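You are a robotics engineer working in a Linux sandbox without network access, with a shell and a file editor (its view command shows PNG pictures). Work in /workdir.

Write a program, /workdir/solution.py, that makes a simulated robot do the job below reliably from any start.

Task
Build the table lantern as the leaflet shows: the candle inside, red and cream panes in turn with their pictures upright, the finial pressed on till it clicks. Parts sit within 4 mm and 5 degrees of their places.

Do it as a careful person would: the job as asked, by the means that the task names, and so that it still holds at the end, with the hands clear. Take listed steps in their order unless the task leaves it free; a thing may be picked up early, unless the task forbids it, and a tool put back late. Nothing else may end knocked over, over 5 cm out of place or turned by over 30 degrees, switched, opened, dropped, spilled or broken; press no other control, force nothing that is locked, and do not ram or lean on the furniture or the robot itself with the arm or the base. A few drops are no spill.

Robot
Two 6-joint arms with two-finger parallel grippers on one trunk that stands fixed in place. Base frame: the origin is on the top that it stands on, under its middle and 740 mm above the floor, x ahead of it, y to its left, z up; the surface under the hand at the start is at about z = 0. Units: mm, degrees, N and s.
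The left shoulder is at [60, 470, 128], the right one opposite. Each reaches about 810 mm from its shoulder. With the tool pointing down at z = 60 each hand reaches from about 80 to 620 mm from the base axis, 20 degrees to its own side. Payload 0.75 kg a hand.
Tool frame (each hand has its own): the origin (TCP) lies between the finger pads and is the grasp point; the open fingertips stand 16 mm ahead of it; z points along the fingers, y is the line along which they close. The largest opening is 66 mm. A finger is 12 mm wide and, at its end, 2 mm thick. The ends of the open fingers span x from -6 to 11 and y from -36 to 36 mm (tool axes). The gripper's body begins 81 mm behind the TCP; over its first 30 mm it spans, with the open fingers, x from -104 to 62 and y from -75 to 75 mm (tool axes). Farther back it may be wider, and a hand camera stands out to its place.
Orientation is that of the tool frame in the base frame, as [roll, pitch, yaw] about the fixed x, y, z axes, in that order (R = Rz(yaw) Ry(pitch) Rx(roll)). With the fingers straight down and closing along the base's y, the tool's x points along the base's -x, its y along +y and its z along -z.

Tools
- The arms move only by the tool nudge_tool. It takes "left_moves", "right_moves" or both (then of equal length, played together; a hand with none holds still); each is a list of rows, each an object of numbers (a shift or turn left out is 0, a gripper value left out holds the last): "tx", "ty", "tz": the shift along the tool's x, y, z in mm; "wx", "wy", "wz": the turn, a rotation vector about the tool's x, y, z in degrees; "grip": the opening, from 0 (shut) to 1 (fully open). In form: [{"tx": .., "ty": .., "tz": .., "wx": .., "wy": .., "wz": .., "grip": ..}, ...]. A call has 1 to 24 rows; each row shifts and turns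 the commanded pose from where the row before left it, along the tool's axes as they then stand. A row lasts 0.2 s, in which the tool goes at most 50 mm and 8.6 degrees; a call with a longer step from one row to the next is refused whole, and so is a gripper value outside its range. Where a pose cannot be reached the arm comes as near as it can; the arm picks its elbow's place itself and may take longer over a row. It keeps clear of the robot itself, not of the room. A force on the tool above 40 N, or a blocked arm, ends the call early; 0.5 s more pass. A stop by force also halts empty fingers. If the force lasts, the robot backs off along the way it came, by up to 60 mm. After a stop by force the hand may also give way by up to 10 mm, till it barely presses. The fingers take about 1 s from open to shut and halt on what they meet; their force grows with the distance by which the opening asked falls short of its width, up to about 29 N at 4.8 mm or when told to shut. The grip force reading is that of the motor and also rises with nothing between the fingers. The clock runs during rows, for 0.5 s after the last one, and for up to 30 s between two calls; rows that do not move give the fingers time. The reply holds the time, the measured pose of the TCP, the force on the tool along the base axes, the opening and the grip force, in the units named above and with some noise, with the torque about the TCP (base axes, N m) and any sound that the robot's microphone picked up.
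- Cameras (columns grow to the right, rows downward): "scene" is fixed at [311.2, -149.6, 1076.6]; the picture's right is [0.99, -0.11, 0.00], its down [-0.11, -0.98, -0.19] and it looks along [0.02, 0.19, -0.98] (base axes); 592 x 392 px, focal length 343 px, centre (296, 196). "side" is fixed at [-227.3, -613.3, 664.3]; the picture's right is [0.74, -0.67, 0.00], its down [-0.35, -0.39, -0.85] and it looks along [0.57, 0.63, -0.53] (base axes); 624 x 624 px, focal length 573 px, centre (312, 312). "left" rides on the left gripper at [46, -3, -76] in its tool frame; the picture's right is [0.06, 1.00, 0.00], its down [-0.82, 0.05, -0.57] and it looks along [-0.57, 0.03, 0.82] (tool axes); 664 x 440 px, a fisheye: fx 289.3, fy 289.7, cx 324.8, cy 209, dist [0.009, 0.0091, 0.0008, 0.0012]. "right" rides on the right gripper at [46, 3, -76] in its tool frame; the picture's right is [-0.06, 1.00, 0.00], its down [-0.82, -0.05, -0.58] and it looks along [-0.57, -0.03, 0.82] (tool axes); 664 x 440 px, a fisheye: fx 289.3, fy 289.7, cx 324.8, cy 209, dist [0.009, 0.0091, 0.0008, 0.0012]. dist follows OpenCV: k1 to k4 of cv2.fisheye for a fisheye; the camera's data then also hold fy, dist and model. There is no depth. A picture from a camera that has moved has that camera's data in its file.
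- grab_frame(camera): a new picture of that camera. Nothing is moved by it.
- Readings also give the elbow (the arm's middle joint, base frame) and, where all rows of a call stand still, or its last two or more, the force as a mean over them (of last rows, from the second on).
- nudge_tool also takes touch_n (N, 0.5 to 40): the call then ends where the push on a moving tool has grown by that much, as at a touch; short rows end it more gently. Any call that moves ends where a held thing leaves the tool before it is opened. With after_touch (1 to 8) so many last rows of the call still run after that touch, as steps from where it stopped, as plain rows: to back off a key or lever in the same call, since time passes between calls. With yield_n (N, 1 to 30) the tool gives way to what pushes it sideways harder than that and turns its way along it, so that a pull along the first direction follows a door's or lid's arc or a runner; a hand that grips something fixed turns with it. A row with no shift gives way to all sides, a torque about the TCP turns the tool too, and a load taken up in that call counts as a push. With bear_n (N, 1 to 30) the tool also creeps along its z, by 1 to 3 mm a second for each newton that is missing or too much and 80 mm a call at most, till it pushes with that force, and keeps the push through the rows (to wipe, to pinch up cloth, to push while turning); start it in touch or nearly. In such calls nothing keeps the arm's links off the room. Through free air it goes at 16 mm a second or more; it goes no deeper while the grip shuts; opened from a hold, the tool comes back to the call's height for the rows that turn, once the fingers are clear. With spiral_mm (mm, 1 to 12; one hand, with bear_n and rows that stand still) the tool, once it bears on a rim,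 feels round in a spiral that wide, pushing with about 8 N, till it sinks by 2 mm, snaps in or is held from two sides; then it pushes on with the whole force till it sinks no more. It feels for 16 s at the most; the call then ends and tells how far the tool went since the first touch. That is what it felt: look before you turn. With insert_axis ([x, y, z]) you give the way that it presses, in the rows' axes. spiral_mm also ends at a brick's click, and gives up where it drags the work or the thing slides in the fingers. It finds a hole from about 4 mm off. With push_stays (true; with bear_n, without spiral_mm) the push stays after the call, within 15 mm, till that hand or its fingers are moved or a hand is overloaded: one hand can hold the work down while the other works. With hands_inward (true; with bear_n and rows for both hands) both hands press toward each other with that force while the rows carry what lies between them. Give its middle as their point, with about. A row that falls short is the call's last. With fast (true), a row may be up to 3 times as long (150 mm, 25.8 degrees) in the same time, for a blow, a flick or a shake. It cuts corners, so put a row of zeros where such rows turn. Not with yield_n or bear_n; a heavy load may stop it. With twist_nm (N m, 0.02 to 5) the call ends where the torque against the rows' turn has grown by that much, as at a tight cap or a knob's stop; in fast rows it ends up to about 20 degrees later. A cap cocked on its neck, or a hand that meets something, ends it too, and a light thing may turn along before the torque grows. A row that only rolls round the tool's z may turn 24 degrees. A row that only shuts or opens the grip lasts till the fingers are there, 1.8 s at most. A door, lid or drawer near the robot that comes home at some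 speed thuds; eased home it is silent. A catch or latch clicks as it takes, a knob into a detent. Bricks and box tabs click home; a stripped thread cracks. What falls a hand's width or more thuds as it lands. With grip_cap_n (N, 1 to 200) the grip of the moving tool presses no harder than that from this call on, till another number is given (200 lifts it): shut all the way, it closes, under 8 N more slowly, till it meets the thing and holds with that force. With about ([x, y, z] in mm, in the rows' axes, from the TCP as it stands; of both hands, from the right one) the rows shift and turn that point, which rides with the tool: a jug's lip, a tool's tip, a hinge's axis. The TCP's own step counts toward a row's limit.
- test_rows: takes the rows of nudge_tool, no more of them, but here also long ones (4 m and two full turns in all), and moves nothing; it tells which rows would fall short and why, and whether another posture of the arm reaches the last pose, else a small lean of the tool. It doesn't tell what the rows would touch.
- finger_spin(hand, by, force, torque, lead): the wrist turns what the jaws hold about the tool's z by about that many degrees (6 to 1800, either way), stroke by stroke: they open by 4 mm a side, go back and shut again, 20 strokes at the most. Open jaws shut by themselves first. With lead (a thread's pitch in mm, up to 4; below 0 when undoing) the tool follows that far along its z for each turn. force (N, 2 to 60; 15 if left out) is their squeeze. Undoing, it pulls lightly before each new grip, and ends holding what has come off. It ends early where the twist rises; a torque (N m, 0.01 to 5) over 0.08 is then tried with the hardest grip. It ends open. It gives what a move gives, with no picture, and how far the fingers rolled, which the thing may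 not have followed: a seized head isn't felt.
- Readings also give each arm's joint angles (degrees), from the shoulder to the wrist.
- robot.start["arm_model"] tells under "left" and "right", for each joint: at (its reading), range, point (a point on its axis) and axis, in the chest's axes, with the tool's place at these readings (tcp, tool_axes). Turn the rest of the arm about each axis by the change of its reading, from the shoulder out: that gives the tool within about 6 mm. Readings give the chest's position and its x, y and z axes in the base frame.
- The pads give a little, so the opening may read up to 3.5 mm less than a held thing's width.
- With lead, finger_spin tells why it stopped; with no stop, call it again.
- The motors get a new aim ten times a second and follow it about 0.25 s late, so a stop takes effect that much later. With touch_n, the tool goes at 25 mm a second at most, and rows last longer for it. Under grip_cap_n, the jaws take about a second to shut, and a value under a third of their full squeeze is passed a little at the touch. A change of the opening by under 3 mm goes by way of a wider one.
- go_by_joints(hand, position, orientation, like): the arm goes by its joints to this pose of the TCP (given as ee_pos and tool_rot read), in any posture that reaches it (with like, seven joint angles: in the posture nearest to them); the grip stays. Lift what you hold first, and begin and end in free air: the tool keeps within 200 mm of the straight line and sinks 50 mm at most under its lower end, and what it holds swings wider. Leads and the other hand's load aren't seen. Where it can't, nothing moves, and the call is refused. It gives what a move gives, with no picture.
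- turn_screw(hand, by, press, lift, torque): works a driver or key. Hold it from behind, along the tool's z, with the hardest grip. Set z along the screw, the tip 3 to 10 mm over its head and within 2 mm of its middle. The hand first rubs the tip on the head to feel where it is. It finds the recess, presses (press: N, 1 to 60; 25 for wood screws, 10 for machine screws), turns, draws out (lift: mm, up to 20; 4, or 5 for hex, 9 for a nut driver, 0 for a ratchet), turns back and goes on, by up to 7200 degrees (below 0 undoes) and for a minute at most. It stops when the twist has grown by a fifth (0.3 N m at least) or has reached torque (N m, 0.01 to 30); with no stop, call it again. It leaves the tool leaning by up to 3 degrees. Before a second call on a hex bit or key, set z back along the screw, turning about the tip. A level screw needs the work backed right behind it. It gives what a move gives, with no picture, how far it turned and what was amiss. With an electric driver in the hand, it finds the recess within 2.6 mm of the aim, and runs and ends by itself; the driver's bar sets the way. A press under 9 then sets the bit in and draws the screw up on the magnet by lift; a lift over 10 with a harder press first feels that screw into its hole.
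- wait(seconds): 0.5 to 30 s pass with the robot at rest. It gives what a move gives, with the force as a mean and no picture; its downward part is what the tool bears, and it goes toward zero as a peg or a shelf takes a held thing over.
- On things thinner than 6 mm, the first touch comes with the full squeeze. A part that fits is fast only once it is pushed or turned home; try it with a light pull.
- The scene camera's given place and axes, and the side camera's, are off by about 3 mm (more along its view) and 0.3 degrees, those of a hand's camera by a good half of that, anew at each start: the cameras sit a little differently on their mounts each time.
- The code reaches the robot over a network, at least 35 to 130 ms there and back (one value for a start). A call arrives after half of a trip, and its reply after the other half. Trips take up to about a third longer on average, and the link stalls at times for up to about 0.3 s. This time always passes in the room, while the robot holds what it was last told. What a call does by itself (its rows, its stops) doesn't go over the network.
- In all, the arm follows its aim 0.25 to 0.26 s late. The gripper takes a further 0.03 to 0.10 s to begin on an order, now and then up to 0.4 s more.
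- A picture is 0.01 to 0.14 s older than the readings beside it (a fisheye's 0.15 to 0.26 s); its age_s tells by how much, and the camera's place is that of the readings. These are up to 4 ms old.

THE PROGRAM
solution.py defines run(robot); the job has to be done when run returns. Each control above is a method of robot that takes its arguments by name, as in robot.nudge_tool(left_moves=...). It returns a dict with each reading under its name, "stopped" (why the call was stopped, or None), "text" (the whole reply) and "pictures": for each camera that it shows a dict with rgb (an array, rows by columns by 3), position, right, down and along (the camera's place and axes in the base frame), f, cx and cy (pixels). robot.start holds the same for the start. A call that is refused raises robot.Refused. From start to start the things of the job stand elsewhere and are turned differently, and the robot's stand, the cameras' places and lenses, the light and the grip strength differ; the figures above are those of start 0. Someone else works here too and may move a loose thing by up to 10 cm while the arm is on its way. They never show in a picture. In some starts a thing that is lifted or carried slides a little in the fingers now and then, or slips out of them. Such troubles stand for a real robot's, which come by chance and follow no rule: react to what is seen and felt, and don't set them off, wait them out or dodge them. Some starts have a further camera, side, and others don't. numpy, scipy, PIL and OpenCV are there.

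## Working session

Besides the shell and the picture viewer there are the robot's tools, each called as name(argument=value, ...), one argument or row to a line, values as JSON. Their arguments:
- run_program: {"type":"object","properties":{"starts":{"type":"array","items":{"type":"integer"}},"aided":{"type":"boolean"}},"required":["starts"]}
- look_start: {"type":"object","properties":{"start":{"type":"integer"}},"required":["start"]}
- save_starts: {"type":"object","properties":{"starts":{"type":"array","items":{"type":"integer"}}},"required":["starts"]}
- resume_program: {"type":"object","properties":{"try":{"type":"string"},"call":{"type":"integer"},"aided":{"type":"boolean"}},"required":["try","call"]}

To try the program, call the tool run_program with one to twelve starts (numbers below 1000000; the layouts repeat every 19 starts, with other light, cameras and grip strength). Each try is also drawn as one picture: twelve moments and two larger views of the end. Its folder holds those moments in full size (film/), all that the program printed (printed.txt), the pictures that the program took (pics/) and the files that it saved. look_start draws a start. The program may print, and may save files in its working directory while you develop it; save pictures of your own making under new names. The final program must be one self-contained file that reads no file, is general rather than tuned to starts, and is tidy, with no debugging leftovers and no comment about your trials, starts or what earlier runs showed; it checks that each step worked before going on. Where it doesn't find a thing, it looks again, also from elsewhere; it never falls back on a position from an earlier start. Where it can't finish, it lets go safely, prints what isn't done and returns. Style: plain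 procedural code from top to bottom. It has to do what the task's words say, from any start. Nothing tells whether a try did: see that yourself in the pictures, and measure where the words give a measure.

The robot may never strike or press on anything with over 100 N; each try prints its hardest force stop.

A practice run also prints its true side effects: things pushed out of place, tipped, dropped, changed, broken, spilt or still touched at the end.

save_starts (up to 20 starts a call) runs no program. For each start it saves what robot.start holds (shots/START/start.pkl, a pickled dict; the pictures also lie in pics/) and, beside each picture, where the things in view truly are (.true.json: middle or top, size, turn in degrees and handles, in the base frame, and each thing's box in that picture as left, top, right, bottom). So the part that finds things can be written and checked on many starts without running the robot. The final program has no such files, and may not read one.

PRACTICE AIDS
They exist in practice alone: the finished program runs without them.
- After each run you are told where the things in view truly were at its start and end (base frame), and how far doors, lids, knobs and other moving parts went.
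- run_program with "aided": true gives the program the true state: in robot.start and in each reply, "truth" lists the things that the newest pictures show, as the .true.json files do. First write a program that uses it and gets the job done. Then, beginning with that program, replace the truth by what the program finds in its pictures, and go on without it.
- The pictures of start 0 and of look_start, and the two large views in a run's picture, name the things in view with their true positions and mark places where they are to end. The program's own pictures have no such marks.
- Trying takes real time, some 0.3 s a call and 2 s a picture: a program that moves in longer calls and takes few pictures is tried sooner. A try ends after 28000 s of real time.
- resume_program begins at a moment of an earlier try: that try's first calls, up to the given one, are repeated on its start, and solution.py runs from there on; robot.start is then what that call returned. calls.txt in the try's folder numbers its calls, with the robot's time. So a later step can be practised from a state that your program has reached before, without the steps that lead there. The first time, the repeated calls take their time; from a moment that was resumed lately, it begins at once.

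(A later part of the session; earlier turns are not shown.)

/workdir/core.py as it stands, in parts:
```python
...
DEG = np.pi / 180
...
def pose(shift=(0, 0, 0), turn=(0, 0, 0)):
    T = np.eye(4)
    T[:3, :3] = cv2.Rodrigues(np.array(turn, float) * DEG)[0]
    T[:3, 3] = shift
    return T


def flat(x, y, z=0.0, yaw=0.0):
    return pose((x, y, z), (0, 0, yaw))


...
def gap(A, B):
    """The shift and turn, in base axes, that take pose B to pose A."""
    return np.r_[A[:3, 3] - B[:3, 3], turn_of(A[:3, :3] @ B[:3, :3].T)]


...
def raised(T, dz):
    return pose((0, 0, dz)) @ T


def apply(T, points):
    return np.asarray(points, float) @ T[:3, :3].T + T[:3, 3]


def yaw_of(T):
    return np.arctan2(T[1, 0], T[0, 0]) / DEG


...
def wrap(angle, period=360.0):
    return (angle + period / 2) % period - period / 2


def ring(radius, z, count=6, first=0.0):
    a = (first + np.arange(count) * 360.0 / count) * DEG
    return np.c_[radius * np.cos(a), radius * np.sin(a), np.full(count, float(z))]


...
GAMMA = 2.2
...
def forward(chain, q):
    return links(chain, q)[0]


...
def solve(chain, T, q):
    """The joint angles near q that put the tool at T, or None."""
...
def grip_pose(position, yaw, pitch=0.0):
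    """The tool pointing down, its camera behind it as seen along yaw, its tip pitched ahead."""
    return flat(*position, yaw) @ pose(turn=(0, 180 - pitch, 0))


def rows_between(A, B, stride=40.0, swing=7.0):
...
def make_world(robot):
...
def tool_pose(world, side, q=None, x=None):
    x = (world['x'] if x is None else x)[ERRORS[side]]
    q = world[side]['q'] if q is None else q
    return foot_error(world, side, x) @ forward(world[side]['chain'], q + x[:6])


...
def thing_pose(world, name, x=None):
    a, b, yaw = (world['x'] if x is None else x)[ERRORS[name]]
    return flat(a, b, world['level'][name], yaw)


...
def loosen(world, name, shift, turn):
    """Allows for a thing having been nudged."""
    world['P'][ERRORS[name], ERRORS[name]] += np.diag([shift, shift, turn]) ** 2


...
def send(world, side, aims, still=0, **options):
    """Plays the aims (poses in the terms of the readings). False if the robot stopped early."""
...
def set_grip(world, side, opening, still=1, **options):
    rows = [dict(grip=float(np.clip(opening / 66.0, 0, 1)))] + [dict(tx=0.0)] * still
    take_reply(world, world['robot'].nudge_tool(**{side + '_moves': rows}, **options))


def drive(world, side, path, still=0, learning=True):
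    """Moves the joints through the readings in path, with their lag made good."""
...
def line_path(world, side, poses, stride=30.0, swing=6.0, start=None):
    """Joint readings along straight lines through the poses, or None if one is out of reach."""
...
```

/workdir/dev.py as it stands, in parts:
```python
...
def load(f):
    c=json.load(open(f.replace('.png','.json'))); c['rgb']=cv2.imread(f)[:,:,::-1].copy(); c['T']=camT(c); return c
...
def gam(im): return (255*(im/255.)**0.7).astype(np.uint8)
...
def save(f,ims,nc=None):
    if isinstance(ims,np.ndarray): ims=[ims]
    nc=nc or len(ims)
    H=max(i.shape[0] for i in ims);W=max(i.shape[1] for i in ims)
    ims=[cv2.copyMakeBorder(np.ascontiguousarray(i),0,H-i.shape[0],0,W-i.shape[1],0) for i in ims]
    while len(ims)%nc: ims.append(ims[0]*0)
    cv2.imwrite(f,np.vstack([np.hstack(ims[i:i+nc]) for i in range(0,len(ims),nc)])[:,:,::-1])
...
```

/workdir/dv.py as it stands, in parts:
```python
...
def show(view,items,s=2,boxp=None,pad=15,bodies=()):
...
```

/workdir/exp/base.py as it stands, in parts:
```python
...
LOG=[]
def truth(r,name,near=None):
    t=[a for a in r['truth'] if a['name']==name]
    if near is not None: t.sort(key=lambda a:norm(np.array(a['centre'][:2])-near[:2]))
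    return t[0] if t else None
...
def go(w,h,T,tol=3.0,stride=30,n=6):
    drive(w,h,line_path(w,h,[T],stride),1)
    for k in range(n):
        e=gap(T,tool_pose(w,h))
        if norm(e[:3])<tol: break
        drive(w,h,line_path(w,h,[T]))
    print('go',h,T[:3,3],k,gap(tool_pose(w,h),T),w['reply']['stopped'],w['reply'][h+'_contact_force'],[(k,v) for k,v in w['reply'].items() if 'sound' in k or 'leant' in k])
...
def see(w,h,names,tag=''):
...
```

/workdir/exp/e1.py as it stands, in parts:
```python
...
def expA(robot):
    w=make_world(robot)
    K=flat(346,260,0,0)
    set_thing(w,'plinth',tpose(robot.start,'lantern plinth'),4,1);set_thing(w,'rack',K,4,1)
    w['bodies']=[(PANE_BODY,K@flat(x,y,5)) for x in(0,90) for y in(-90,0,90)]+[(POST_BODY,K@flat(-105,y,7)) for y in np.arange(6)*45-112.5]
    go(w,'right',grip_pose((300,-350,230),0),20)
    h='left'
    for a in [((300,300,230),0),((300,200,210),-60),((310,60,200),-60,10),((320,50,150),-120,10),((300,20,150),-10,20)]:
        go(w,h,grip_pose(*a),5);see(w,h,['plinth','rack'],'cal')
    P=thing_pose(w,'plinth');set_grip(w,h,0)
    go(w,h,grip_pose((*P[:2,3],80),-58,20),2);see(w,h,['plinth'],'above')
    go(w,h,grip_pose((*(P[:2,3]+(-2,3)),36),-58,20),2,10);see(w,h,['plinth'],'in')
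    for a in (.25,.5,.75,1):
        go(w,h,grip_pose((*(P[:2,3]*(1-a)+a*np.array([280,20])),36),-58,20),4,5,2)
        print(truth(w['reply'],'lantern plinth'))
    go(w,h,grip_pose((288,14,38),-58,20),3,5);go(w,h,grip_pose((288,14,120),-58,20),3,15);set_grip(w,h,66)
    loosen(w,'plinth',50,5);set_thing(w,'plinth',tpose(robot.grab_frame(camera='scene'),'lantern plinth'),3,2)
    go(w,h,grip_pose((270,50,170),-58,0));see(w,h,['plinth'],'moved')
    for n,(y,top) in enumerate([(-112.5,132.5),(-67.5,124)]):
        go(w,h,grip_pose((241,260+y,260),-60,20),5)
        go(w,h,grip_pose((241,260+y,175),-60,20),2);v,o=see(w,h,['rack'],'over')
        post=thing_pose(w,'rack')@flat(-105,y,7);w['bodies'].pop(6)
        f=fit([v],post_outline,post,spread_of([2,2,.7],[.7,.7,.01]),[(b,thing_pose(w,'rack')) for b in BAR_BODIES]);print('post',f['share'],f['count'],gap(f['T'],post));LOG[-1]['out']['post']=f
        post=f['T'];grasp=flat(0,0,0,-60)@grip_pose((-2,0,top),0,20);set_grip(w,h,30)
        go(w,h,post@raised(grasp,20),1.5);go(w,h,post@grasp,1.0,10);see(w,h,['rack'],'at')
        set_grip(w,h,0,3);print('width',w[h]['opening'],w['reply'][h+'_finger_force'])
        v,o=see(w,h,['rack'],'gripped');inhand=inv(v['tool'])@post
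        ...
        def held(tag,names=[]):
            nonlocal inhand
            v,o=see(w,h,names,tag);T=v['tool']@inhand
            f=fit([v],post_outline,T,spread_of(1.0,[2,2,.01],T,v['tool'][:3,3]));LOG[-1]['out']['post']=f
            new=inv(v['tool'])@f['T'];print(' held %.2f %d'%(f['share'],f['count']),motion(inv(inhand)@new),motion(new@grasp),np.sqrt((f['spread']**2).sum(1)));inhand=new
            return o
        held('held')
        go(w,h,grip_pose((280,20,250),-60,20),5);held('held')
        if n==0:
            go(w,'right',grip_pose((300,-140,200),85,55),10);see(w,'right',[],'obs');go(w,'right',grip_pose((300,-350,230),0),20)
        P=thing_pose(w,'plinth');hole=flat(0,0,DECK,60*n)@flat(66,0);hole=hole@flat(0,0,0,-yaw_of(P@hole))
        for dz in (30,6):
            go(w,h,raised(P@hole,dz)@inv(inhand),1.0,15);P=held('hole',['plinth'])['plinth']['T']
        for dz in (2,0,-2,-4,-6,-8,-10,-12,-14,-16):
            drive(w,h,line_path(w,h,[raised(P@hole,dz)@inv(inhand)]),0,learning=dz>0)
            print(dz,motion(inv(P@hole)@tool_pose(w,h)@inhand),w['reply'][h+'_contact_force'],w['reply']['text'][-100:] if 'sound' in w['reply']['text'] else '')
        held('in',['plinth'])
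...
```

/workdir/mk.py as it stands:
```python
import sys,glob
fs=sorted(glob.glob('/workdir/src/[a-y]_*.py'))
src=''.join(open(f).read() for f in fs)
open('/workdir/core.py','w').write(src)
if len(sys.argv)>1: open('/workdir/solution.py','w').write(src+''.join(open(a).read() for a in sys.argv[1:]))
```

View /workdir/runs/006_start0/film.png

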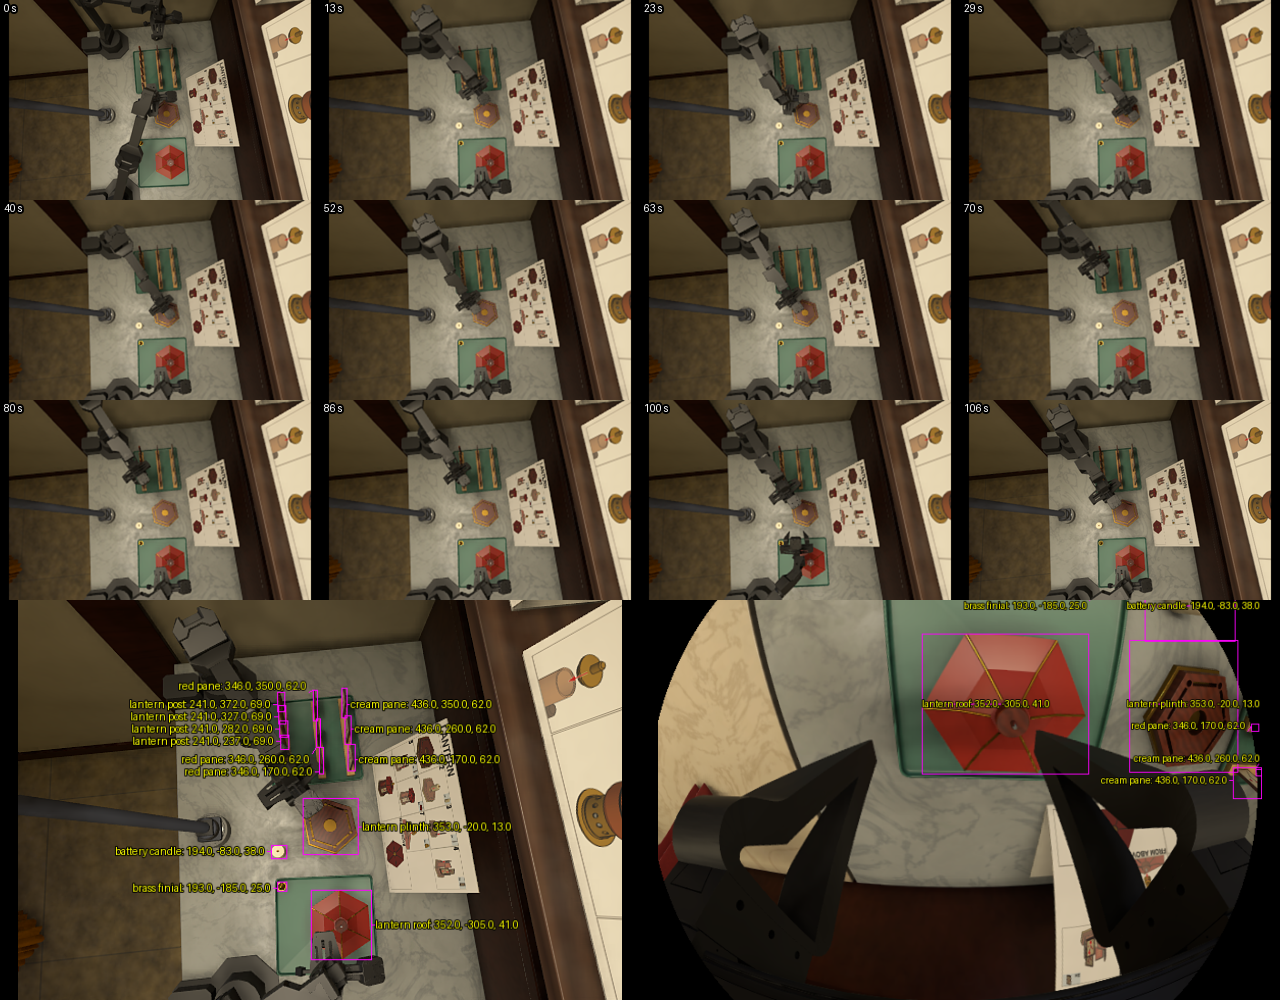

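```bash
cd /workdir; cat > lg.py <<'E'
from dv import *
def load_log(run):
    L=pickle.load(open(f'runs/{run}/log.pkl','rb'))
    for e in L:
        if 'rgb' in e:
            v=e['v'];v['rgb']=e['rgb'].astype(np.float32);v['light']=(v['rgb']/255)**GAMMA
    return L
if __name__=='__main__':
    L=load_log(sys.argv[1]);print([(i,e['tag']) for i,e in enumerate(L)])
    if len(sys.argv)>2:
        save('v/a.png',[gam(L[int(i)]['rgb']) for i in sys.argv[3:]],int(sys.argv[2]))
E
python3 lg.py 006_start15 2 12 16 19 20 21 22
```

```text
[(0, 'cal'), (1, 'cal'), (2, 'cal'), (3, 'cal'), (4, 'candle'), (5, 'candle'), (6, 'candle'), (7, 'candle held'), (8, 'candle held'), (9, 'candle in'), (10, 'roof'), (11, 'roof'), (12, 'roof'), (13, 'roof'), (14, 'roof'), (15, 'roof held'), (16, 'roof held'), (17, 'roof held'), (18, 'under'), (19, 'under'), (20, 'roof held'), (21, 'roof'), (22, 'finial'), (23, 'finial'), (24, 'finial'), (25, 'finial'), (26, 'finial held'), (27, 'finial held'), (28, 'finial on'), (29, 'roof')]
```

View /workdir/v/a.png

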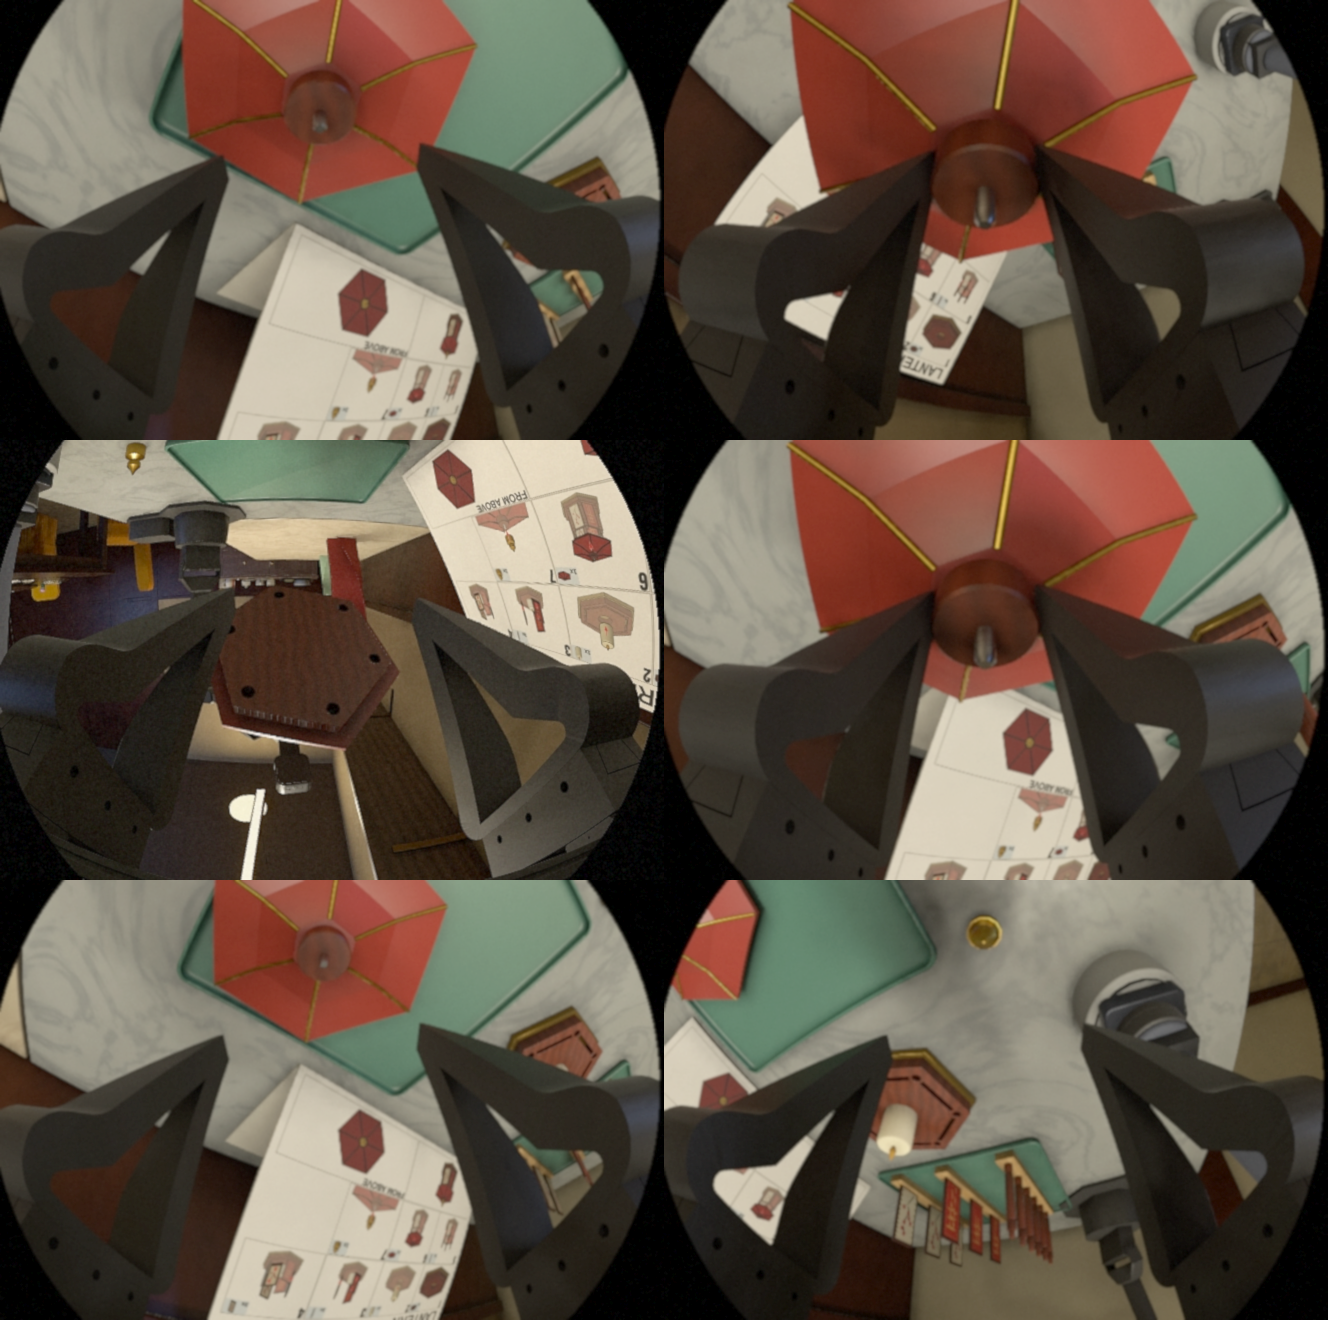

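```bash
cd /workdir; cat > t1.py <<'E'
from lg import *
L=load_log('006_start15')
R=flat(327,-275,5,86)
ims=[]
for i in (10,11,12,14):
    v=L[i]['v']
    pts=[np.concatenate([np.linspace(a,b,12) for a,b in zip(ring(96,18),np.roll(ring(96,18),1,0))]),
         np.concatenate([np.linspace(a,b,8) for a,b in zip(ring(96,18),ring(54,27))]+[np.linspace(a,b,8) for a,b in zip(ring(18,42),ring(54,27))]),ring(16.5,58,30),ring(2.5,71,8)]
    ims.append(show(v,[apply(R,p) for p in pts],s=2.2 if i in(10,11) else 1.6))
save('v/a.png',ims,2)
E
python3 t1.py
```

```text
(no output)
```

View /workdir/v/a.png

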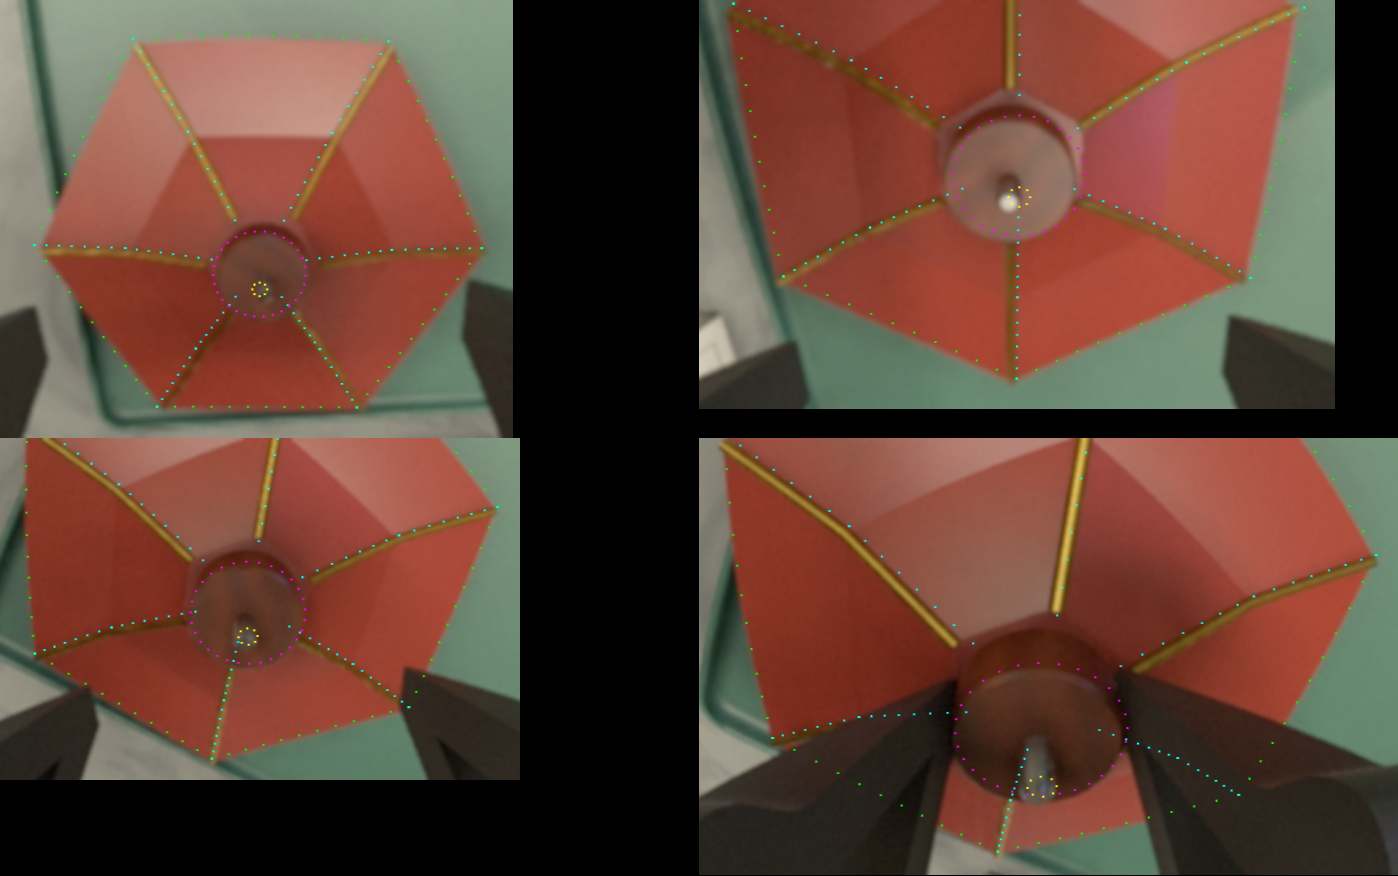

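```bash
cd /workdir; python3 - <<'E'
s=open('exp/e1.py').read()
a=s.index("    P=thing_pose(w,'plinth');set_grip(w,h,0)");b=s.index("    loosen(w,'plinth',50,5)")
new='''    P=thing_pose(w,'plinth');pull=np.array([290,20])-P[:2,3];a=np.arctan2(pull[1],pull[0])/DEG
    face=a+wrap(yaw_of(P)+30-a,60);G=flat(*P[:2,3],0,face)@grip_pose((45.5,0,29),-90,0);print('face',face,a)
    go(w,h,raised(G,50),2);see(w,h,['plinth'],'above');go(w,h,G,2,10);see(w,h,['plinth'],'in')
    set_grip(w,h,0,3);print('width',w[h]['opening'])
    for a in (.25,.5,.75,1,1.05):
        T=pose((*(pull*a),0))@G
        drive(w,h,line_path(w,h,[T],4),1,learning=False)
        print(gap(tool_pose(w,h),T),w['reply'][h+'_contact_force'],w[h]['opening'],w['reply']['stopped'],truth(w['reply'],'lantern plinth'))
    T=tool_pose(w,h);drive(w,h,line_path(w,h,[T],4),1,learning=False);print(gap(tool_pose(w,h),T),w['reply'][h+'_contact_force'])
    set_grip(w,h,66,2);print(gap(tool_pose(w,h),T));go(w,h,raised(tool_pose(w,h),80),5,10)
    for T in (grip_pose((100,100,220),-90,0),grip_pose((70,60,220),-90,0),grip_pose((81,20,40),-90,0),grip_pose((300,-200,200),-90,0)):
        print({k:v for k,v in robot.test_rows(left_moves=rows_between(w[h]['aim'],T,100,30)).items() if k!='truth'})
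'''
s=s[:a]+new+s[b:]
s=s.replace("(-67.5,124)]","(-67.5,123)]").replace("        if n==0:","        if n==5:")
open('exp/e2.py','w').write(s)
E
python3 mk.py exp/base.py exp/e2.py
```

```text
(no output)
```

run_program(
  starts=[0],
  aided=true,
)

```text
start 0: the program ran to its end; ended at 168 s after 143 calls; force stops 0; side effects: none; picture: runs/007_start0/film.png
truly, at the start (base frame, mm): lantern plinth middle [362.0, -28.0, 13.0], turned -86.0 degrees; battery candle middle [194.0, -83.0, 38.0], turned 151.0 degrees; lantern post middle [241.0, 372.0, 69.0], turned -90.0 degrees; red pane middle [346.0, 350.0, 62.0], turned -90.0 degrees; lantern post middle [241.0, 327.0, 69.0], turned -90.0 degrees; cream pane middle [436.0, 350.0, 62.0], turned -90.0 degrees; lantern post middle [241.0, 282.0, 69.0], turned -90.0 degrees; red pane middle [346.0, 260.0, 62.0], turned -90.0 degrees; lantern post middle [241.0, 237.0, 69.0], turned -90.0 degrees; cream pane middle [436.0, 260.0, 62.0], turned -90.0 degrees; lantern post middle [241.0, 192.0, 69.0], turned -90.0 degrees; red pane middle [346.0, 170.0, 62.0], turned -90.0 degrees; lantern post middle [241.0, 147.0, 69.0], turned -90.0 degrees; cream pane middle [436.0, 170.0, 62.0], turned -90.0 degrees; lantern roof middle [352.0, -305.0, 41.0], turned -93.0 degrees; brass finial middle [193.0, -185.0, 25.0], turned 65.0 degrees
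truly, at the end (base frame, mm): lantern plinth middle [303.0, 28.0, 13.0], turned -84.0 degrees; battery candle middle [194.0, -83.0, 38.0], turned 151.0 degrees; lantern post middle [241.0, 373.0, 69.0], turned -90.0 degrees; red pane middle [346.0, 350.0, 62.0], turned -90.0 degrees; lantern post middle [241.0, 328.0, 69.0], turned -90.0 degrees; cream pane middle [436.0, 350.0, 62.0], turned -90.0 degrees; lantern post middle [241.0, 283.0, 69.0], turned -90.0 degrees; red pane middle [346.0, 260.0, 62.0], turned -90.0 degrees; lantern post middle [241.0, 238.0, 69.0], turned -90.0 degrees; cream pane middle [436.0, 260.0, 62.0], turned -90.0 degrees; lantern post middle [363.0, 1.0, 76.0], turned -84.0 degrees; red pane middle [346.0, 170.0, 62.0], turned -90.0 degrees; lantern post middle [310.0, -38.0, 76.0], turned -91.0 degrees; cream pane middle [436.0, 170.0, 62.0], turned -90.0 degrees; lantern roof middle [352.0, -305.0, 41.0], turned -93.0 degrees; brass finial middle [193.0, -185.0, 25.0], turned 65.0 degrees
, -0.7, -5.2] []
go left [237.89 193.82 265.42] 0 [-2.16  0.76  1.04 -0.12 -0.06  0.11] None [-1.6, 4.8, -4.6] []
 held 0.70 171 [-0.31 -0.29  0.82 -0.53  0.38  0.  ] [ 0.3  -0.02 -2.18  0.63 -0.11  0.17] [0.2  0.25 0.45 0.23 0.17 0.01]
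go left [280.  20. 250.] 0 [ 0.11  1.31 -1.63  0.35 -0.02 -0.27] None [-4.3, 9.3, -4.8] []
 held 0.74 172 [ 0.04  0.31  1.2  -0.47 -0.39 -0.  ] [ 1.35 -0.02 -3.8   0.54 -0.71  0.2 ] [0.18 0.23 0.45 0.22 0.15 0.01]
go left [362.93  -0.36 175.86] 4 [-0.07 -0.05  0.38  0.06  0.06  0.02] None [0.5, -0.5, -4.3] []
 see 22 plinth 0.85 116 [ 0.22 -0.19  0.06 -0.07 -0.04  0.02] [302.35  26.92 -84.02] [-0.77 -0.08 -0.52  1.83  1.6  -2.29  0.99 -0.12  0.47]
 held 0.88 173 [-0.2   0.37  0.87 -0.37 -0.27  0.  ] [ 2.38 -0.11 -5.06  0.49 -1.16  0.22] [0.15 0.21 0.42 0.21 0.14 0.01]
go left [363.82  -1.48 151.1 ] 5 [-1.54  0.47 -0.66  0.14  0.16 -0.01] None [-4.3, 7.7, -1.2] []
 see 23 plinth 0.81 135 [ 0.33 -0.3  -0.15 -0.07 -0.08  0.08] [302.38  26.92 -84.01] [-0.77 -0.08 -0.51  1.82  1.6  -2.3   1.   -0.1   0.45]
 held 0.76 174 [-0.36  0.89  0.64  0.13 -0.03  0.  ] [ 2.87 -0.16 -5.91  0.4  -1.06  0.25] [0.24 0.41 0.42 0.3  0.19 0.01]
2 [ 0.28 -0.33  2.6  -0.17  0.12 -0.12] [-0.4, 0.1, 4.5] 
0 [-0.34  0.11 -1.39  0.01  0.23 -0.01] [1.2, -1.7, 3.5] 
-2 [-0.29  0.01 -2.25 -0.   -0.12  0.12] [7.7, -13.2, 1.1] 
-4 [ 0.24 -0.67 -4.16 -0.09 -0.17  0.13] [-1.2, 0.1, 4.2] 
-6 [ 0.63 -0.5  -5.65 -0.   -0.12  0.13] [0.2, -1.8, 4.2] 
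-8 [ 0.88 -0.8  -5.75 -0.14 -0.09  0.1 ] [5.8, -11.8, 1.5] 
-10 [ 1.51 -1.48 -8.06 -0.23 -0.15  0.12] [-0.2, -0.2, 5.1] 
-12 [ 1.36 -2.44 -7.97 -0.4  -0.25 -0.07] [6.2, -10.7, 1.0] 
-14 [ 2.84 -4.13 -7.91 -0.74 -0.46 -0.06] [-2.6, 2.3, 6.5] 
-16 [ 2.94 -4.33 -8.01 -0.74 -0.46 -0.06] [2.9, -1.7, 10.5] 
 see 24 plinth 0.78 128 [ 0.19 -0.27 -0.1  -0.07 -0.06  0.07] [302.39  26.91 -84.01] [-0.77 -0.08 -0.51  1.82  1.6  -2.3   1.   -0.08  0.43]
 held 0.72 176 [-3.48  5.94  1.01  2.68  1.58 -0.  ] [ 2.77 -0.14 -6.86  0.42  2.04  0.25] [0.16 0.24 0.4  0.24 0.16 0.01]
go left [366.61  -5.12 176.38] 0 [ 0.15 -0.59  2.5  -0.13 -0.17 -0.1 ] None [2.2, -1.7, -4.2] []
 see 25 plinth 0.72 88 [ 0.43 -0.27  0.06 -0.07 -0.09 -0.04] [302.42  26.9  -84.02] [-0.77 -0.08 -0.51  1.81  1.6  -2.3   1.   -0.07  0.41]
{'name': 'lantern post', 'centre': [363.0, 1.0, 76.0], 'size': [13.0, 13.0, 124.0], 'yaw': -84.0, 'tilt': 0, 'foot_top_z': [14.0, 138.0]}
go left [280.  20. 260.] 0 [-1.84 -0.62  2.81 -0.43 -0.42 -0.16] None [5.9, -11.1, 2.8] []
```

```bash
cd /workdir; tail -n +16 runs/007_start0/printed.txt | cut -c1-700
```

```text
 see 4 rack 0.92 102 [-0.8   1.99 -0.1   0.05  0.22  0.01] [345.37 259.73   0.24] [-0.7   0.01 -0.33  1.75  1.33 -2.31  0.94  0.5   0.12]
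face 124.20083288942621 145.17451109753367
go left [335.66   8.07  79.  ] 4 [ 0.37 -0.86 -0.07 -0.23  0.08 -0.02] None [1.3, -2.3, -3.1] []
 see 5 plinth 0.99 270 [ 0.32  0.36 -0.02 -0.1  -0.21 -0.01] [361.11 -29.36 -85.77] [-0.69 -0.   -0.33  1.76  1.37 -2.29  0.86  0.34  0.07]
go left [335.66   8.07  29.  ] 0 [ 0.35  1.34 -0.92 -0.01 -0.17  0.25] None [0.9, -1.1, 3.5] []
 see 6 plinth 0.99 281 [ 0.12  0.27 -0.32 -0.03 -0.11 -0.05] [360.97 -29.19 -85.75] [-0.69 -0.04 -0.3   1.77  1.39 -2.26  0.85  0.26  0.06]
width 52.1
[ 8.82  1.65 -1.76 -0.25 -0.13  0.97] [13.0, -18.8, -7.7] 52.1 None {'name': 'lantern plinth', 'centre': [352.0, -15.0, 13.0], 'size': [176.0, 152.0, 26.0], 'yaw': -86.0, 'tilt': 0, 'foot_top_z': [0.0, 26.0]}
[11.    4.77 -1.13 -0.15 -0.53  1.57] [13.4, -16.9, -6.4] 52.1 None {'name': 'lantern plinth', 'centre': [337.0, 1.0, 13.0], 'size': [176.0, 152.0, 26.0], 'yaw': -85.0, 'tilt': 0, 'foot_top_z': [0.0, 26.0]}
[13.65  5.28 -0.82  0.15 -0.38  2.13] [13.0, -15.0, -7.7] 52.1 None {'name': 'lantern plinth', 'centre': [322.0, 14.0, 13.0], 'size': [176.0, 152.0, 26.0], 'yaw': -84.0, 'tilt': 0, 'foot_top_z': [0.0, 26.0]}
[15.66  5.01 -0.65 -0.17 -0.58  2.41] [12.0, -14.3, -7.7] 52.1 None {'name': 'lantern plinth', 'centre': [306.0, 26.0, 13.0], 'size': [176.0, 152.0, 26.0], 'yaw': -84.0, 'tilt': 0, 'foot_top_z': [0.0, 26.0]}
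[16.45  4.43 -0.57 -0.56 -0.75  1.82] [12.8, -11.0, -10.6] 52.1 None {'name': 'lantern plinth', 'centre': [303.0, 28.0, 13.0], 'size': [176.0, 152.0, 26.0], 'yaw': -84.0, 'tilt': 0, 'foot_top_z': [0.0, 26.0]}
[-0.19  0.2   0.09 -0.07 -0.06  0.1 ] [5.8, -10.5, 2.0]
[-0.48  0.7  -0.72 -0.15 -0.13  0.11]
go left [276.83  65.24 107.71] 0 [-1.51 -0.09  0.7  -0.24 -0.13 -0.17] None [1.3, 0.7, -4.4] []
{'stopped': None, 'text': 'every row is in reach', 'every row is in reach': '', 'pictures': {}}
{'stopped': None, 'text': 'every row is in reach', 'every row is in reach': '', 'pictures': {}}
{'stopped': None, 'text': "left hand would fall short: row 5 (row 5: the arm would meet the robot's body; short by 11.0 mm and 6.0 degrees; no clear posture reaches the last pose from here)", 'left hand would fall short': "row 5 (row 5: the arm would meet the robot's body; short by 11.0 mm and 6.0 degrees; no clear posture reaches the last pose from here)", 'pictures': {}}
{'stopped': None, 'text': 'left hand would fall short: row 3, 4, 5 (row 3: the arm is stretched; short by 45.0 mm and 21.0 degrees; no clear posture reaches the last pose from here)', 'left hand would fall short': 'row 3, 4, 5 (row 3: the arm is stretched; short by 45.0 mm and 21.0 degrees; no clear posture reaches the last pose from here)', 'pictures': {}}
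go left [270.  50. 170.] 0 [ 0.84  0.66 -2.5   0.26  0.07  0.13] None [-4.8, 9.2, -3.5] []
 see 7 plinth 1.00 280 [-1.1  -1.29  0.16  0.04 -0.21 -0.01] [302.28  27.24 -83.96] [-0.76 -0.05 -0.31  1.77  1.39 -2.27  0.87  0.26  0.04]
go left [241.  147.5 260. ] 1 [-0.61 -0.16 -0.1   0.04 -0.05  0.  ] None [-1.1, 2.8, -1.0] []
go left [241.  147.5 175. ] 1 [ 0.93  0.51  1.18 -0.36 -0.02 -0.  ] None [0.7, -1.7, -4.1] []
 see 8 rack 0.76 83 [-0.05  1.45  0.15  0.27  0.04 -0.06] [345.38 260.58   0.3 ] [-0.76 -0.03 -0.38  1.76  1.43 -2.29  0.87  0.2   0.17]
post 0.6739130434782609 184 [-0.88 -1.09  0.25 -0.63 -0.51  0.  ]
go left [237.72 149.83 159.71] 0 [-0.19  0.41  0.32 -0.03  0.03 -0.03] None [4.1, -6.8, 0.7] []
go left [237.89 149.61 139.71] 0 [-0.03 -0.13 -0.74 -0.26  0.04  0.33] None [0.1, -0.6, 3.8] []
 see 9 rack 0.75 108 [-0.87  0.99  0.53  0.1   0.12 -0.03] [345.17 260.78   0.29] [-0.76 -0.06 -0.44  1.78  1.51 -2.29  0.94  0.04  0.34]
width 7.5 29.1
 see 10 rack 0.76 108 [-0.39  0.89  0.53  0.15  0.09 -0.  ] [345.13 260.88   0.28] [-0.76 -0.08 -0.46  1.79  1.54 -2.3   0.96 -0.04  0.43]
go left [237.89 149.61 169.71] 0 [-2.29  1.05 -0.76  0.08  0.02 -0.64] None [0.8, -0.7, -5.9] []
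go left [237.89 149.61 274.71] 0 [-1.58 -0.56  1.87 -0.17  0.14  0.25] None [-2.5, 4.7, -5.1] []
 held 0.67 164 [ 1.05 -1.92  0.95 -0.8  -0.33  0.  ] [-0.95 -0.07 -2.29  0.15 -0.55  0.26] [0.21 0.3  0.52 0.24 0.18 0.01]
go left [280.  20. 250.] 0 [-2.05 -1.67 -0.93  0.27 -0.09 -0.29] None [-3.4, 10.1, -5.1] []
 held 0.82 164 [-0.23 -0.26  0.61 -0.39 -0.07  0.  ] [-0.44 -0.08 -3.11  0.27 -0.93  0.21] [0.19 0.24 0.53 0.22 0.16 0.01]
go left [308.63 -37.25 185.42] 1 [-0.29 -0.15 -0.75  0.14  0.09 -0.19] None [-5.1, 11.1, -3.3] []
 see 13 plinth 0.96 102 [ 0.34 -0.55  0.17 -0.04 -0.08 -0.09] [302.4   26.94 -84.02] [-0.76 -0.07 -0.47  1.79  1.55 -2.3   0.96 -0.    0.36]
 held 0.90 165 [-0.26  0.47  1.14 -0.3  -0.23  0.  ] [ 0.51 -0.17 -4.63  0.23 -1.3   0.22] [0.17 0.23 0.51 0.22 0.15 0.01]
go left [309.41 -38.77 160.48] 2 [ 0.63  0.41 -0.58  0.05  0.05 -0.18] None [3.5, -8.5, 2.5] []
 see 14 plinth 0.91 120 [ 0.15  0.14  0.11  0.03 -0.06 -0.05] [302.4   26.96 -84.03] [-0.76 -0.07 -0.47  1.8   1.55 -2.29  0.96 -0.01  0.37]
 held 0.77 165 [-2.11  3.54  0.58  1.44  0.88 -0.  ] [ 0.54 -0.14 -5.25  0.26  0.39  0.21] [0.19 0.25 0.48 0.22 0.16 0.01]
2 [-1.59  2.41 -8.3   1.08  0.34  0.05] [6.1, -13.2, 0.3] 
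0 [-0.87  0.47 -4.45  0.39  0.13  0.  ] [5.0, -13.5, 1.3] 
-2 [-0.74  0.28 -4.56  0.3   0.07  0.01] [6.0, -14.4, 1.7] 
-4 [-0.7   0.18 -6.47  0.22  0.02  0.03] [5.7, -12.8, 1.2] 
-6 [-0.58  0.14 -7.76  0.17  0.1  -0.01] [4.9, -12.5, 1.2] 
-8 [-0.51 -0.35 -8.38 -0.01 -0.01 -0.09] [5.3, -13.5, 3.2] 
-10 [ 1.35 -3.15 -8.72 -0.69 -0.22  0.27] [3.7, -8.0, 9.6] 
-12 [ 1.29 -2.67 -8.71 -0.56 -0.25  0.11] [-0.6, -1.6, 6.8] 
-14 [ 1.29 -2.58 -8.71 -0.56 -0.25  0.01] [-2.6, 6.5, 5.5] 
-16 [ 1.29 -2.58 -8.71 -0.56 -0.25  0.01] [0.3, -1.1, 8.5] 
 see 15 plinth 0.89 127 [-0.32 -0.04  0.34 -0.02 -0.02  0.  ] [302.35  26.96 -84.02] [-0.77 -0.07 -0.48  1.81  1.55 -2.3   0.97 -0.04  0.36]
 held 0.73 165 [-1.72  3.55  1.13  1.24  0.49 -0.  ] [ 0.97 -0.29 -6.63  0.08  1.7   0.29] [0.16 0.25 0.47 0.23 0.16 0.01]
go left [310.71 -40.17 185.1 ] 0 [-1.33  0.08 -1.78  0.22  0.04 -0.1 ] None [-5.5, 9.6, -2.7] []
 see 16 plinth 0.87 93 [ 0.18 -0.12  0.31 -0.04 -0.08 -0.02] [302.35  26.95 -84.02] [-0.77 -0.06 -0.49  1.81  1.56 -2.29  0.97 -0.04  0.35]
{'name': 'lantern post', 'centre': [310.0, -38.0, 76.0], 'size': [13.0, 13.0, 124.0], 'yaw': -91.0, 'tilt': 0, 'foot_top_z': [14.0, 138.0]}
go left [280.  20. 260.] 0 [-1.48 -0.01  0.34  0.01 -0.03 -0.31] None [5.1, -11.3, 3.6] []
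go left [241.  192.5 260. ] 0 [-0.3   0.66  3.14 -0.84 -0.26  0.07] None [3.6, -5.7, 3.1] []
go left [241.  192.5 175. ] 1 [-0.11 -0.7   0.21  0.17 -0.01 -0.13] None [1.7, 0.5, 1.5] []
 see 17 rack 0.74 121 [-0.2   0.68 -0.07  0.1   0.06  0.01] [345.12 260.95   0.29] [-0.77 -0.06 -0.5   1.81  1.56 -2.3   0.97 -0.05  0.37]
post 0.7891891891891892 185 [-0.82 -1.3   0.44 -0.22 -0.35  0.  ]
go left [237.77 193.89 150.42] 0 [-1.08  0.1  -0.19  0.07 -0.04 -0.1 ] None [0.9, -0.2, 4.2] []
go left [237.89 193.82 130.42] 0 [ 0.55  0.06 -0.64 -0.01  0.08 -0.06] None [-1.0, -1.1, 3.4] []
 see 18 rack 0.70 135 [-0.2   0.65  0.35  0.01  0.06 -0.08] [345.07 261.04   0.29] [-0.77 -0.07 -0.51  1.82  1.58 -2.29  0.98 -0.1   0.44]
width 11.7 29.1
 see 19 rack 0.70 137 [-0.24  0.39  0.15 -0.03  0.07 -0.08] [345.03 261.1    0.29] [-0.77 -0.08 -0.52  1.83  1.6  -2.29  0.99 -0.13  0.48]
go left [237.89 193.82 160.42] 0 [ 1.35 -0.29  1.24 -0.28 -0.23  0.16] None [1.8, -0.7, -5.2] []
go left [237.89 193.82 265.42] 0 [-2.16  0.76  1.04 -0.12 -0.06  0.11] None [-1.6, 4.8, -4.6] []
 held 0.70 171 [-0.31 -0.29  0.82 -0.53  0.38  0.  ] [ 0.3  -0.02 -2.18  0.63 -0.11  0.17] [0.2  0.25 0.45 0.23 0.17 0.01]
go left [280.  20. 250.] 0 [ 0.11  1.31 -1.63  0.35 -0.02 -0.27] None [-4.3, 9.3, -4.8] []
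 held 0.74 172 [ 0.04  0.31  1.2  -0.47 -0.39 -0.  ] [ 1.35 -0.02 -3.8   0.54 -0.71  0.2 ] [0.18 0.23 0.45 0.22 0.15 0.01]
go left [362.93  -0.36 175.86] 4 [-0.07 -0.05  0.38  0.06  0.06  0.02] None [0.5, -0.5, -4.3] []
 see 22 plinth 0.85 116 [ 0.22 -0.19  0.06 -0.07 -0.04  0.02] [302.35  26.92 -84.02] [-0.77 -0.08 -0.52  1.83  1.6  -2.29  0.99 -0.12  0.47]
 held 0.88 173 [-0.2   0.37  0.87 -0.37 -0.27  0.  ] [ 2.38 -0.11 -5.06  0.49 -1.16  0.22] [0.15 0.21 0.42 0.21 0.14 0.01]
go left [363.82  -1.48 151.1 ] 5 [-1.54  0.47 -0.66  0.14  0.16 -0.01] None [-4.3, 7.7, -1.2] []
 see 23 plinth 0.81 135 [ 0.33 -0.3  -0.15 -0.07 -0.08  0.08] [302.38  26.92 -84.01] [-0.77 -0.08 -0.51  1.82  1.6  -2.3   1.   -0.1   0.45]
 held 0.76 174 [-0.36  0.89  0.64  0.13 -0.03  0.  ] [ 2.87 -0.16 -5.91  0.4  -1.06  0.25] [0.24 0.41 0.42 0.3  0.19 0.01]
2 [ 0.28 -0.33  2.6  -0.17  0.12 -0.12] [-0.4, 0.1, 4.5] 
0 [-0.34  0.11 -1.39  0.01  0.23 -0.01] [1.2, -1.7, 3.5] 
-2 [-0.29  0.01 -2.25 -0.   -0.12  0.12] [7.7, -13.2, 1.1] 
-4 [ 0.24 -0.67 -4.16 -0.09 -0.17  0.13] [-1.2, 0.1, 4.2] 
-6 [ 0.63 -0.5  -5.65 -0.   -0.12  0.13] [0.2, -1.8, 4.2] 
-8 [ 0.88 -0.8  -5.75 -0.14 -0.09  0.1 ] [5.8, -11.8, 1.5] 
-10 [ 1.51 -1.48 -8.06 -0.23 -0.15  0.12] [-0.2, -0.2, 5.1] 
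-12 [ 1.36 -2.44 -7.97 -0.4  -0.25 -0.07] [6.2, -10.7, 1.0] 
-14 [ 2.84 -4.13 -7.91 -0.74 -0.46 -0.06] [-2.6, 2.3, 6.5] 
-16 [ 2.94 -4.33 -8.01 -0.74 -0.46 -0.06] [2.9, -1.7, 10.5] 
 see 24 plinth 0.78 128 [ 0.19 -0.27 -0.1  -0.07 -0.06  0.07] [302.39  26.91 -84.01] [-0.77 -0.08 -0.51  1.82  1.6  -2.3   1.   -0.08  0.43]
 held 0.72 176 [-3.48  5.94  1.01  2.68  1.58 -0.  ] [ 2.77 -0.14 -6.86  0.42  2.04  0.25] [0.16 0.24 0.4  0.24 0.16 0.01]
go left [366.61  -5.12 176.38] 0 [ 0.15 -0.59  2.5  -0.13 -0.17 -0.1 ] None [2.2, -1.7, -4.2] []
 see 25 plinth 0.72 88 [ 0.43 -0.27  0.06 -0.07 -0.09 -0.04] [302.42  26.9  -84.02] [-0.77 -0.08 -0.51  1.81  1.6  -2.3   1.   -0.07  0.41]
{'name': 'lantern post', 'centre': [363.0, 1.0, 76.0], 'size': [13.0, 13.0, 124.0], 'yaw': -84.0, 'tilt': 0, 'foot_top_z': [14.0, 138.0]}
go left [280.  20. 260.] 0 [-1.84 -0.62  2.81 -0.43 -0.42 -0.16] None [5.9, -11.1, 2.8] []
```

```bash
cd /workdir; cat > exp/e3.py <<'E'
def run2(robot):
    w=make_world(robot);h='left';arm=w[h];ch=arm['chain']
    go(w,'right',grip_pose((300,-350,230),0),20)
    rnd=np.random.default_rng(0)
    for T in (grip_pose((300,-30,190),-60,20),grip_pose((230,60,190),-130,20)):
        go(w,h,T,3)
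        q0=arm['q'].copy();up=solve(ch,raised(T,10),q0)-solve(ch,T,q0);print('up',up,'q',q0)
        band=np.array([.4,1.5,.9,1.4,.6,.4])
        for style,n in (('quick',2),('slow',8),('slower',20)):
            back=up+np.sign(up)*(band+0.15)
            out=[]
            for k in range(12):
                d=np.zeros(6) if k<4 else rnd.normal(0,1,6)*0.12
                aim=q0+d-np.sign(up)*band/2+np.array([0,-.8,0,0,0,0])
                edge=aim+back-np.sign(up)*band*0.9
                aims=[aim+back,aim+back]+[edge+(aim-edge)*t for t in np.linspace(0,1,n+1)]
                send(w,h,[forward(ch,a) for a in aims],0)
                out.append(np.r_[aim-arm['q'],gap(forward(ch,arm['q']),forward(ch,q0+d))[:3]])
                LOG.append((style,aim,arm['q'].copy()))
            print(style);print(np.array(out));print('sd',np.std(out,0))
        aim=arm['q']+np.array([0,-.8,0,0,0,0]);ramp=[]
        for k in list(range(30))+list(range(30,-30,-1)):
            a=aim+k*np.array([.03,.06,.04,.06,.03,.03]);send(w,h,[forward(ch,a)],0);ramp.append(np.r_[a,arm['q']])
        LOG.append(('ramp',np.array(ramp)))
E
python3 mk.py exp/base.py exp/e3.py
```

```text
(no output)
```

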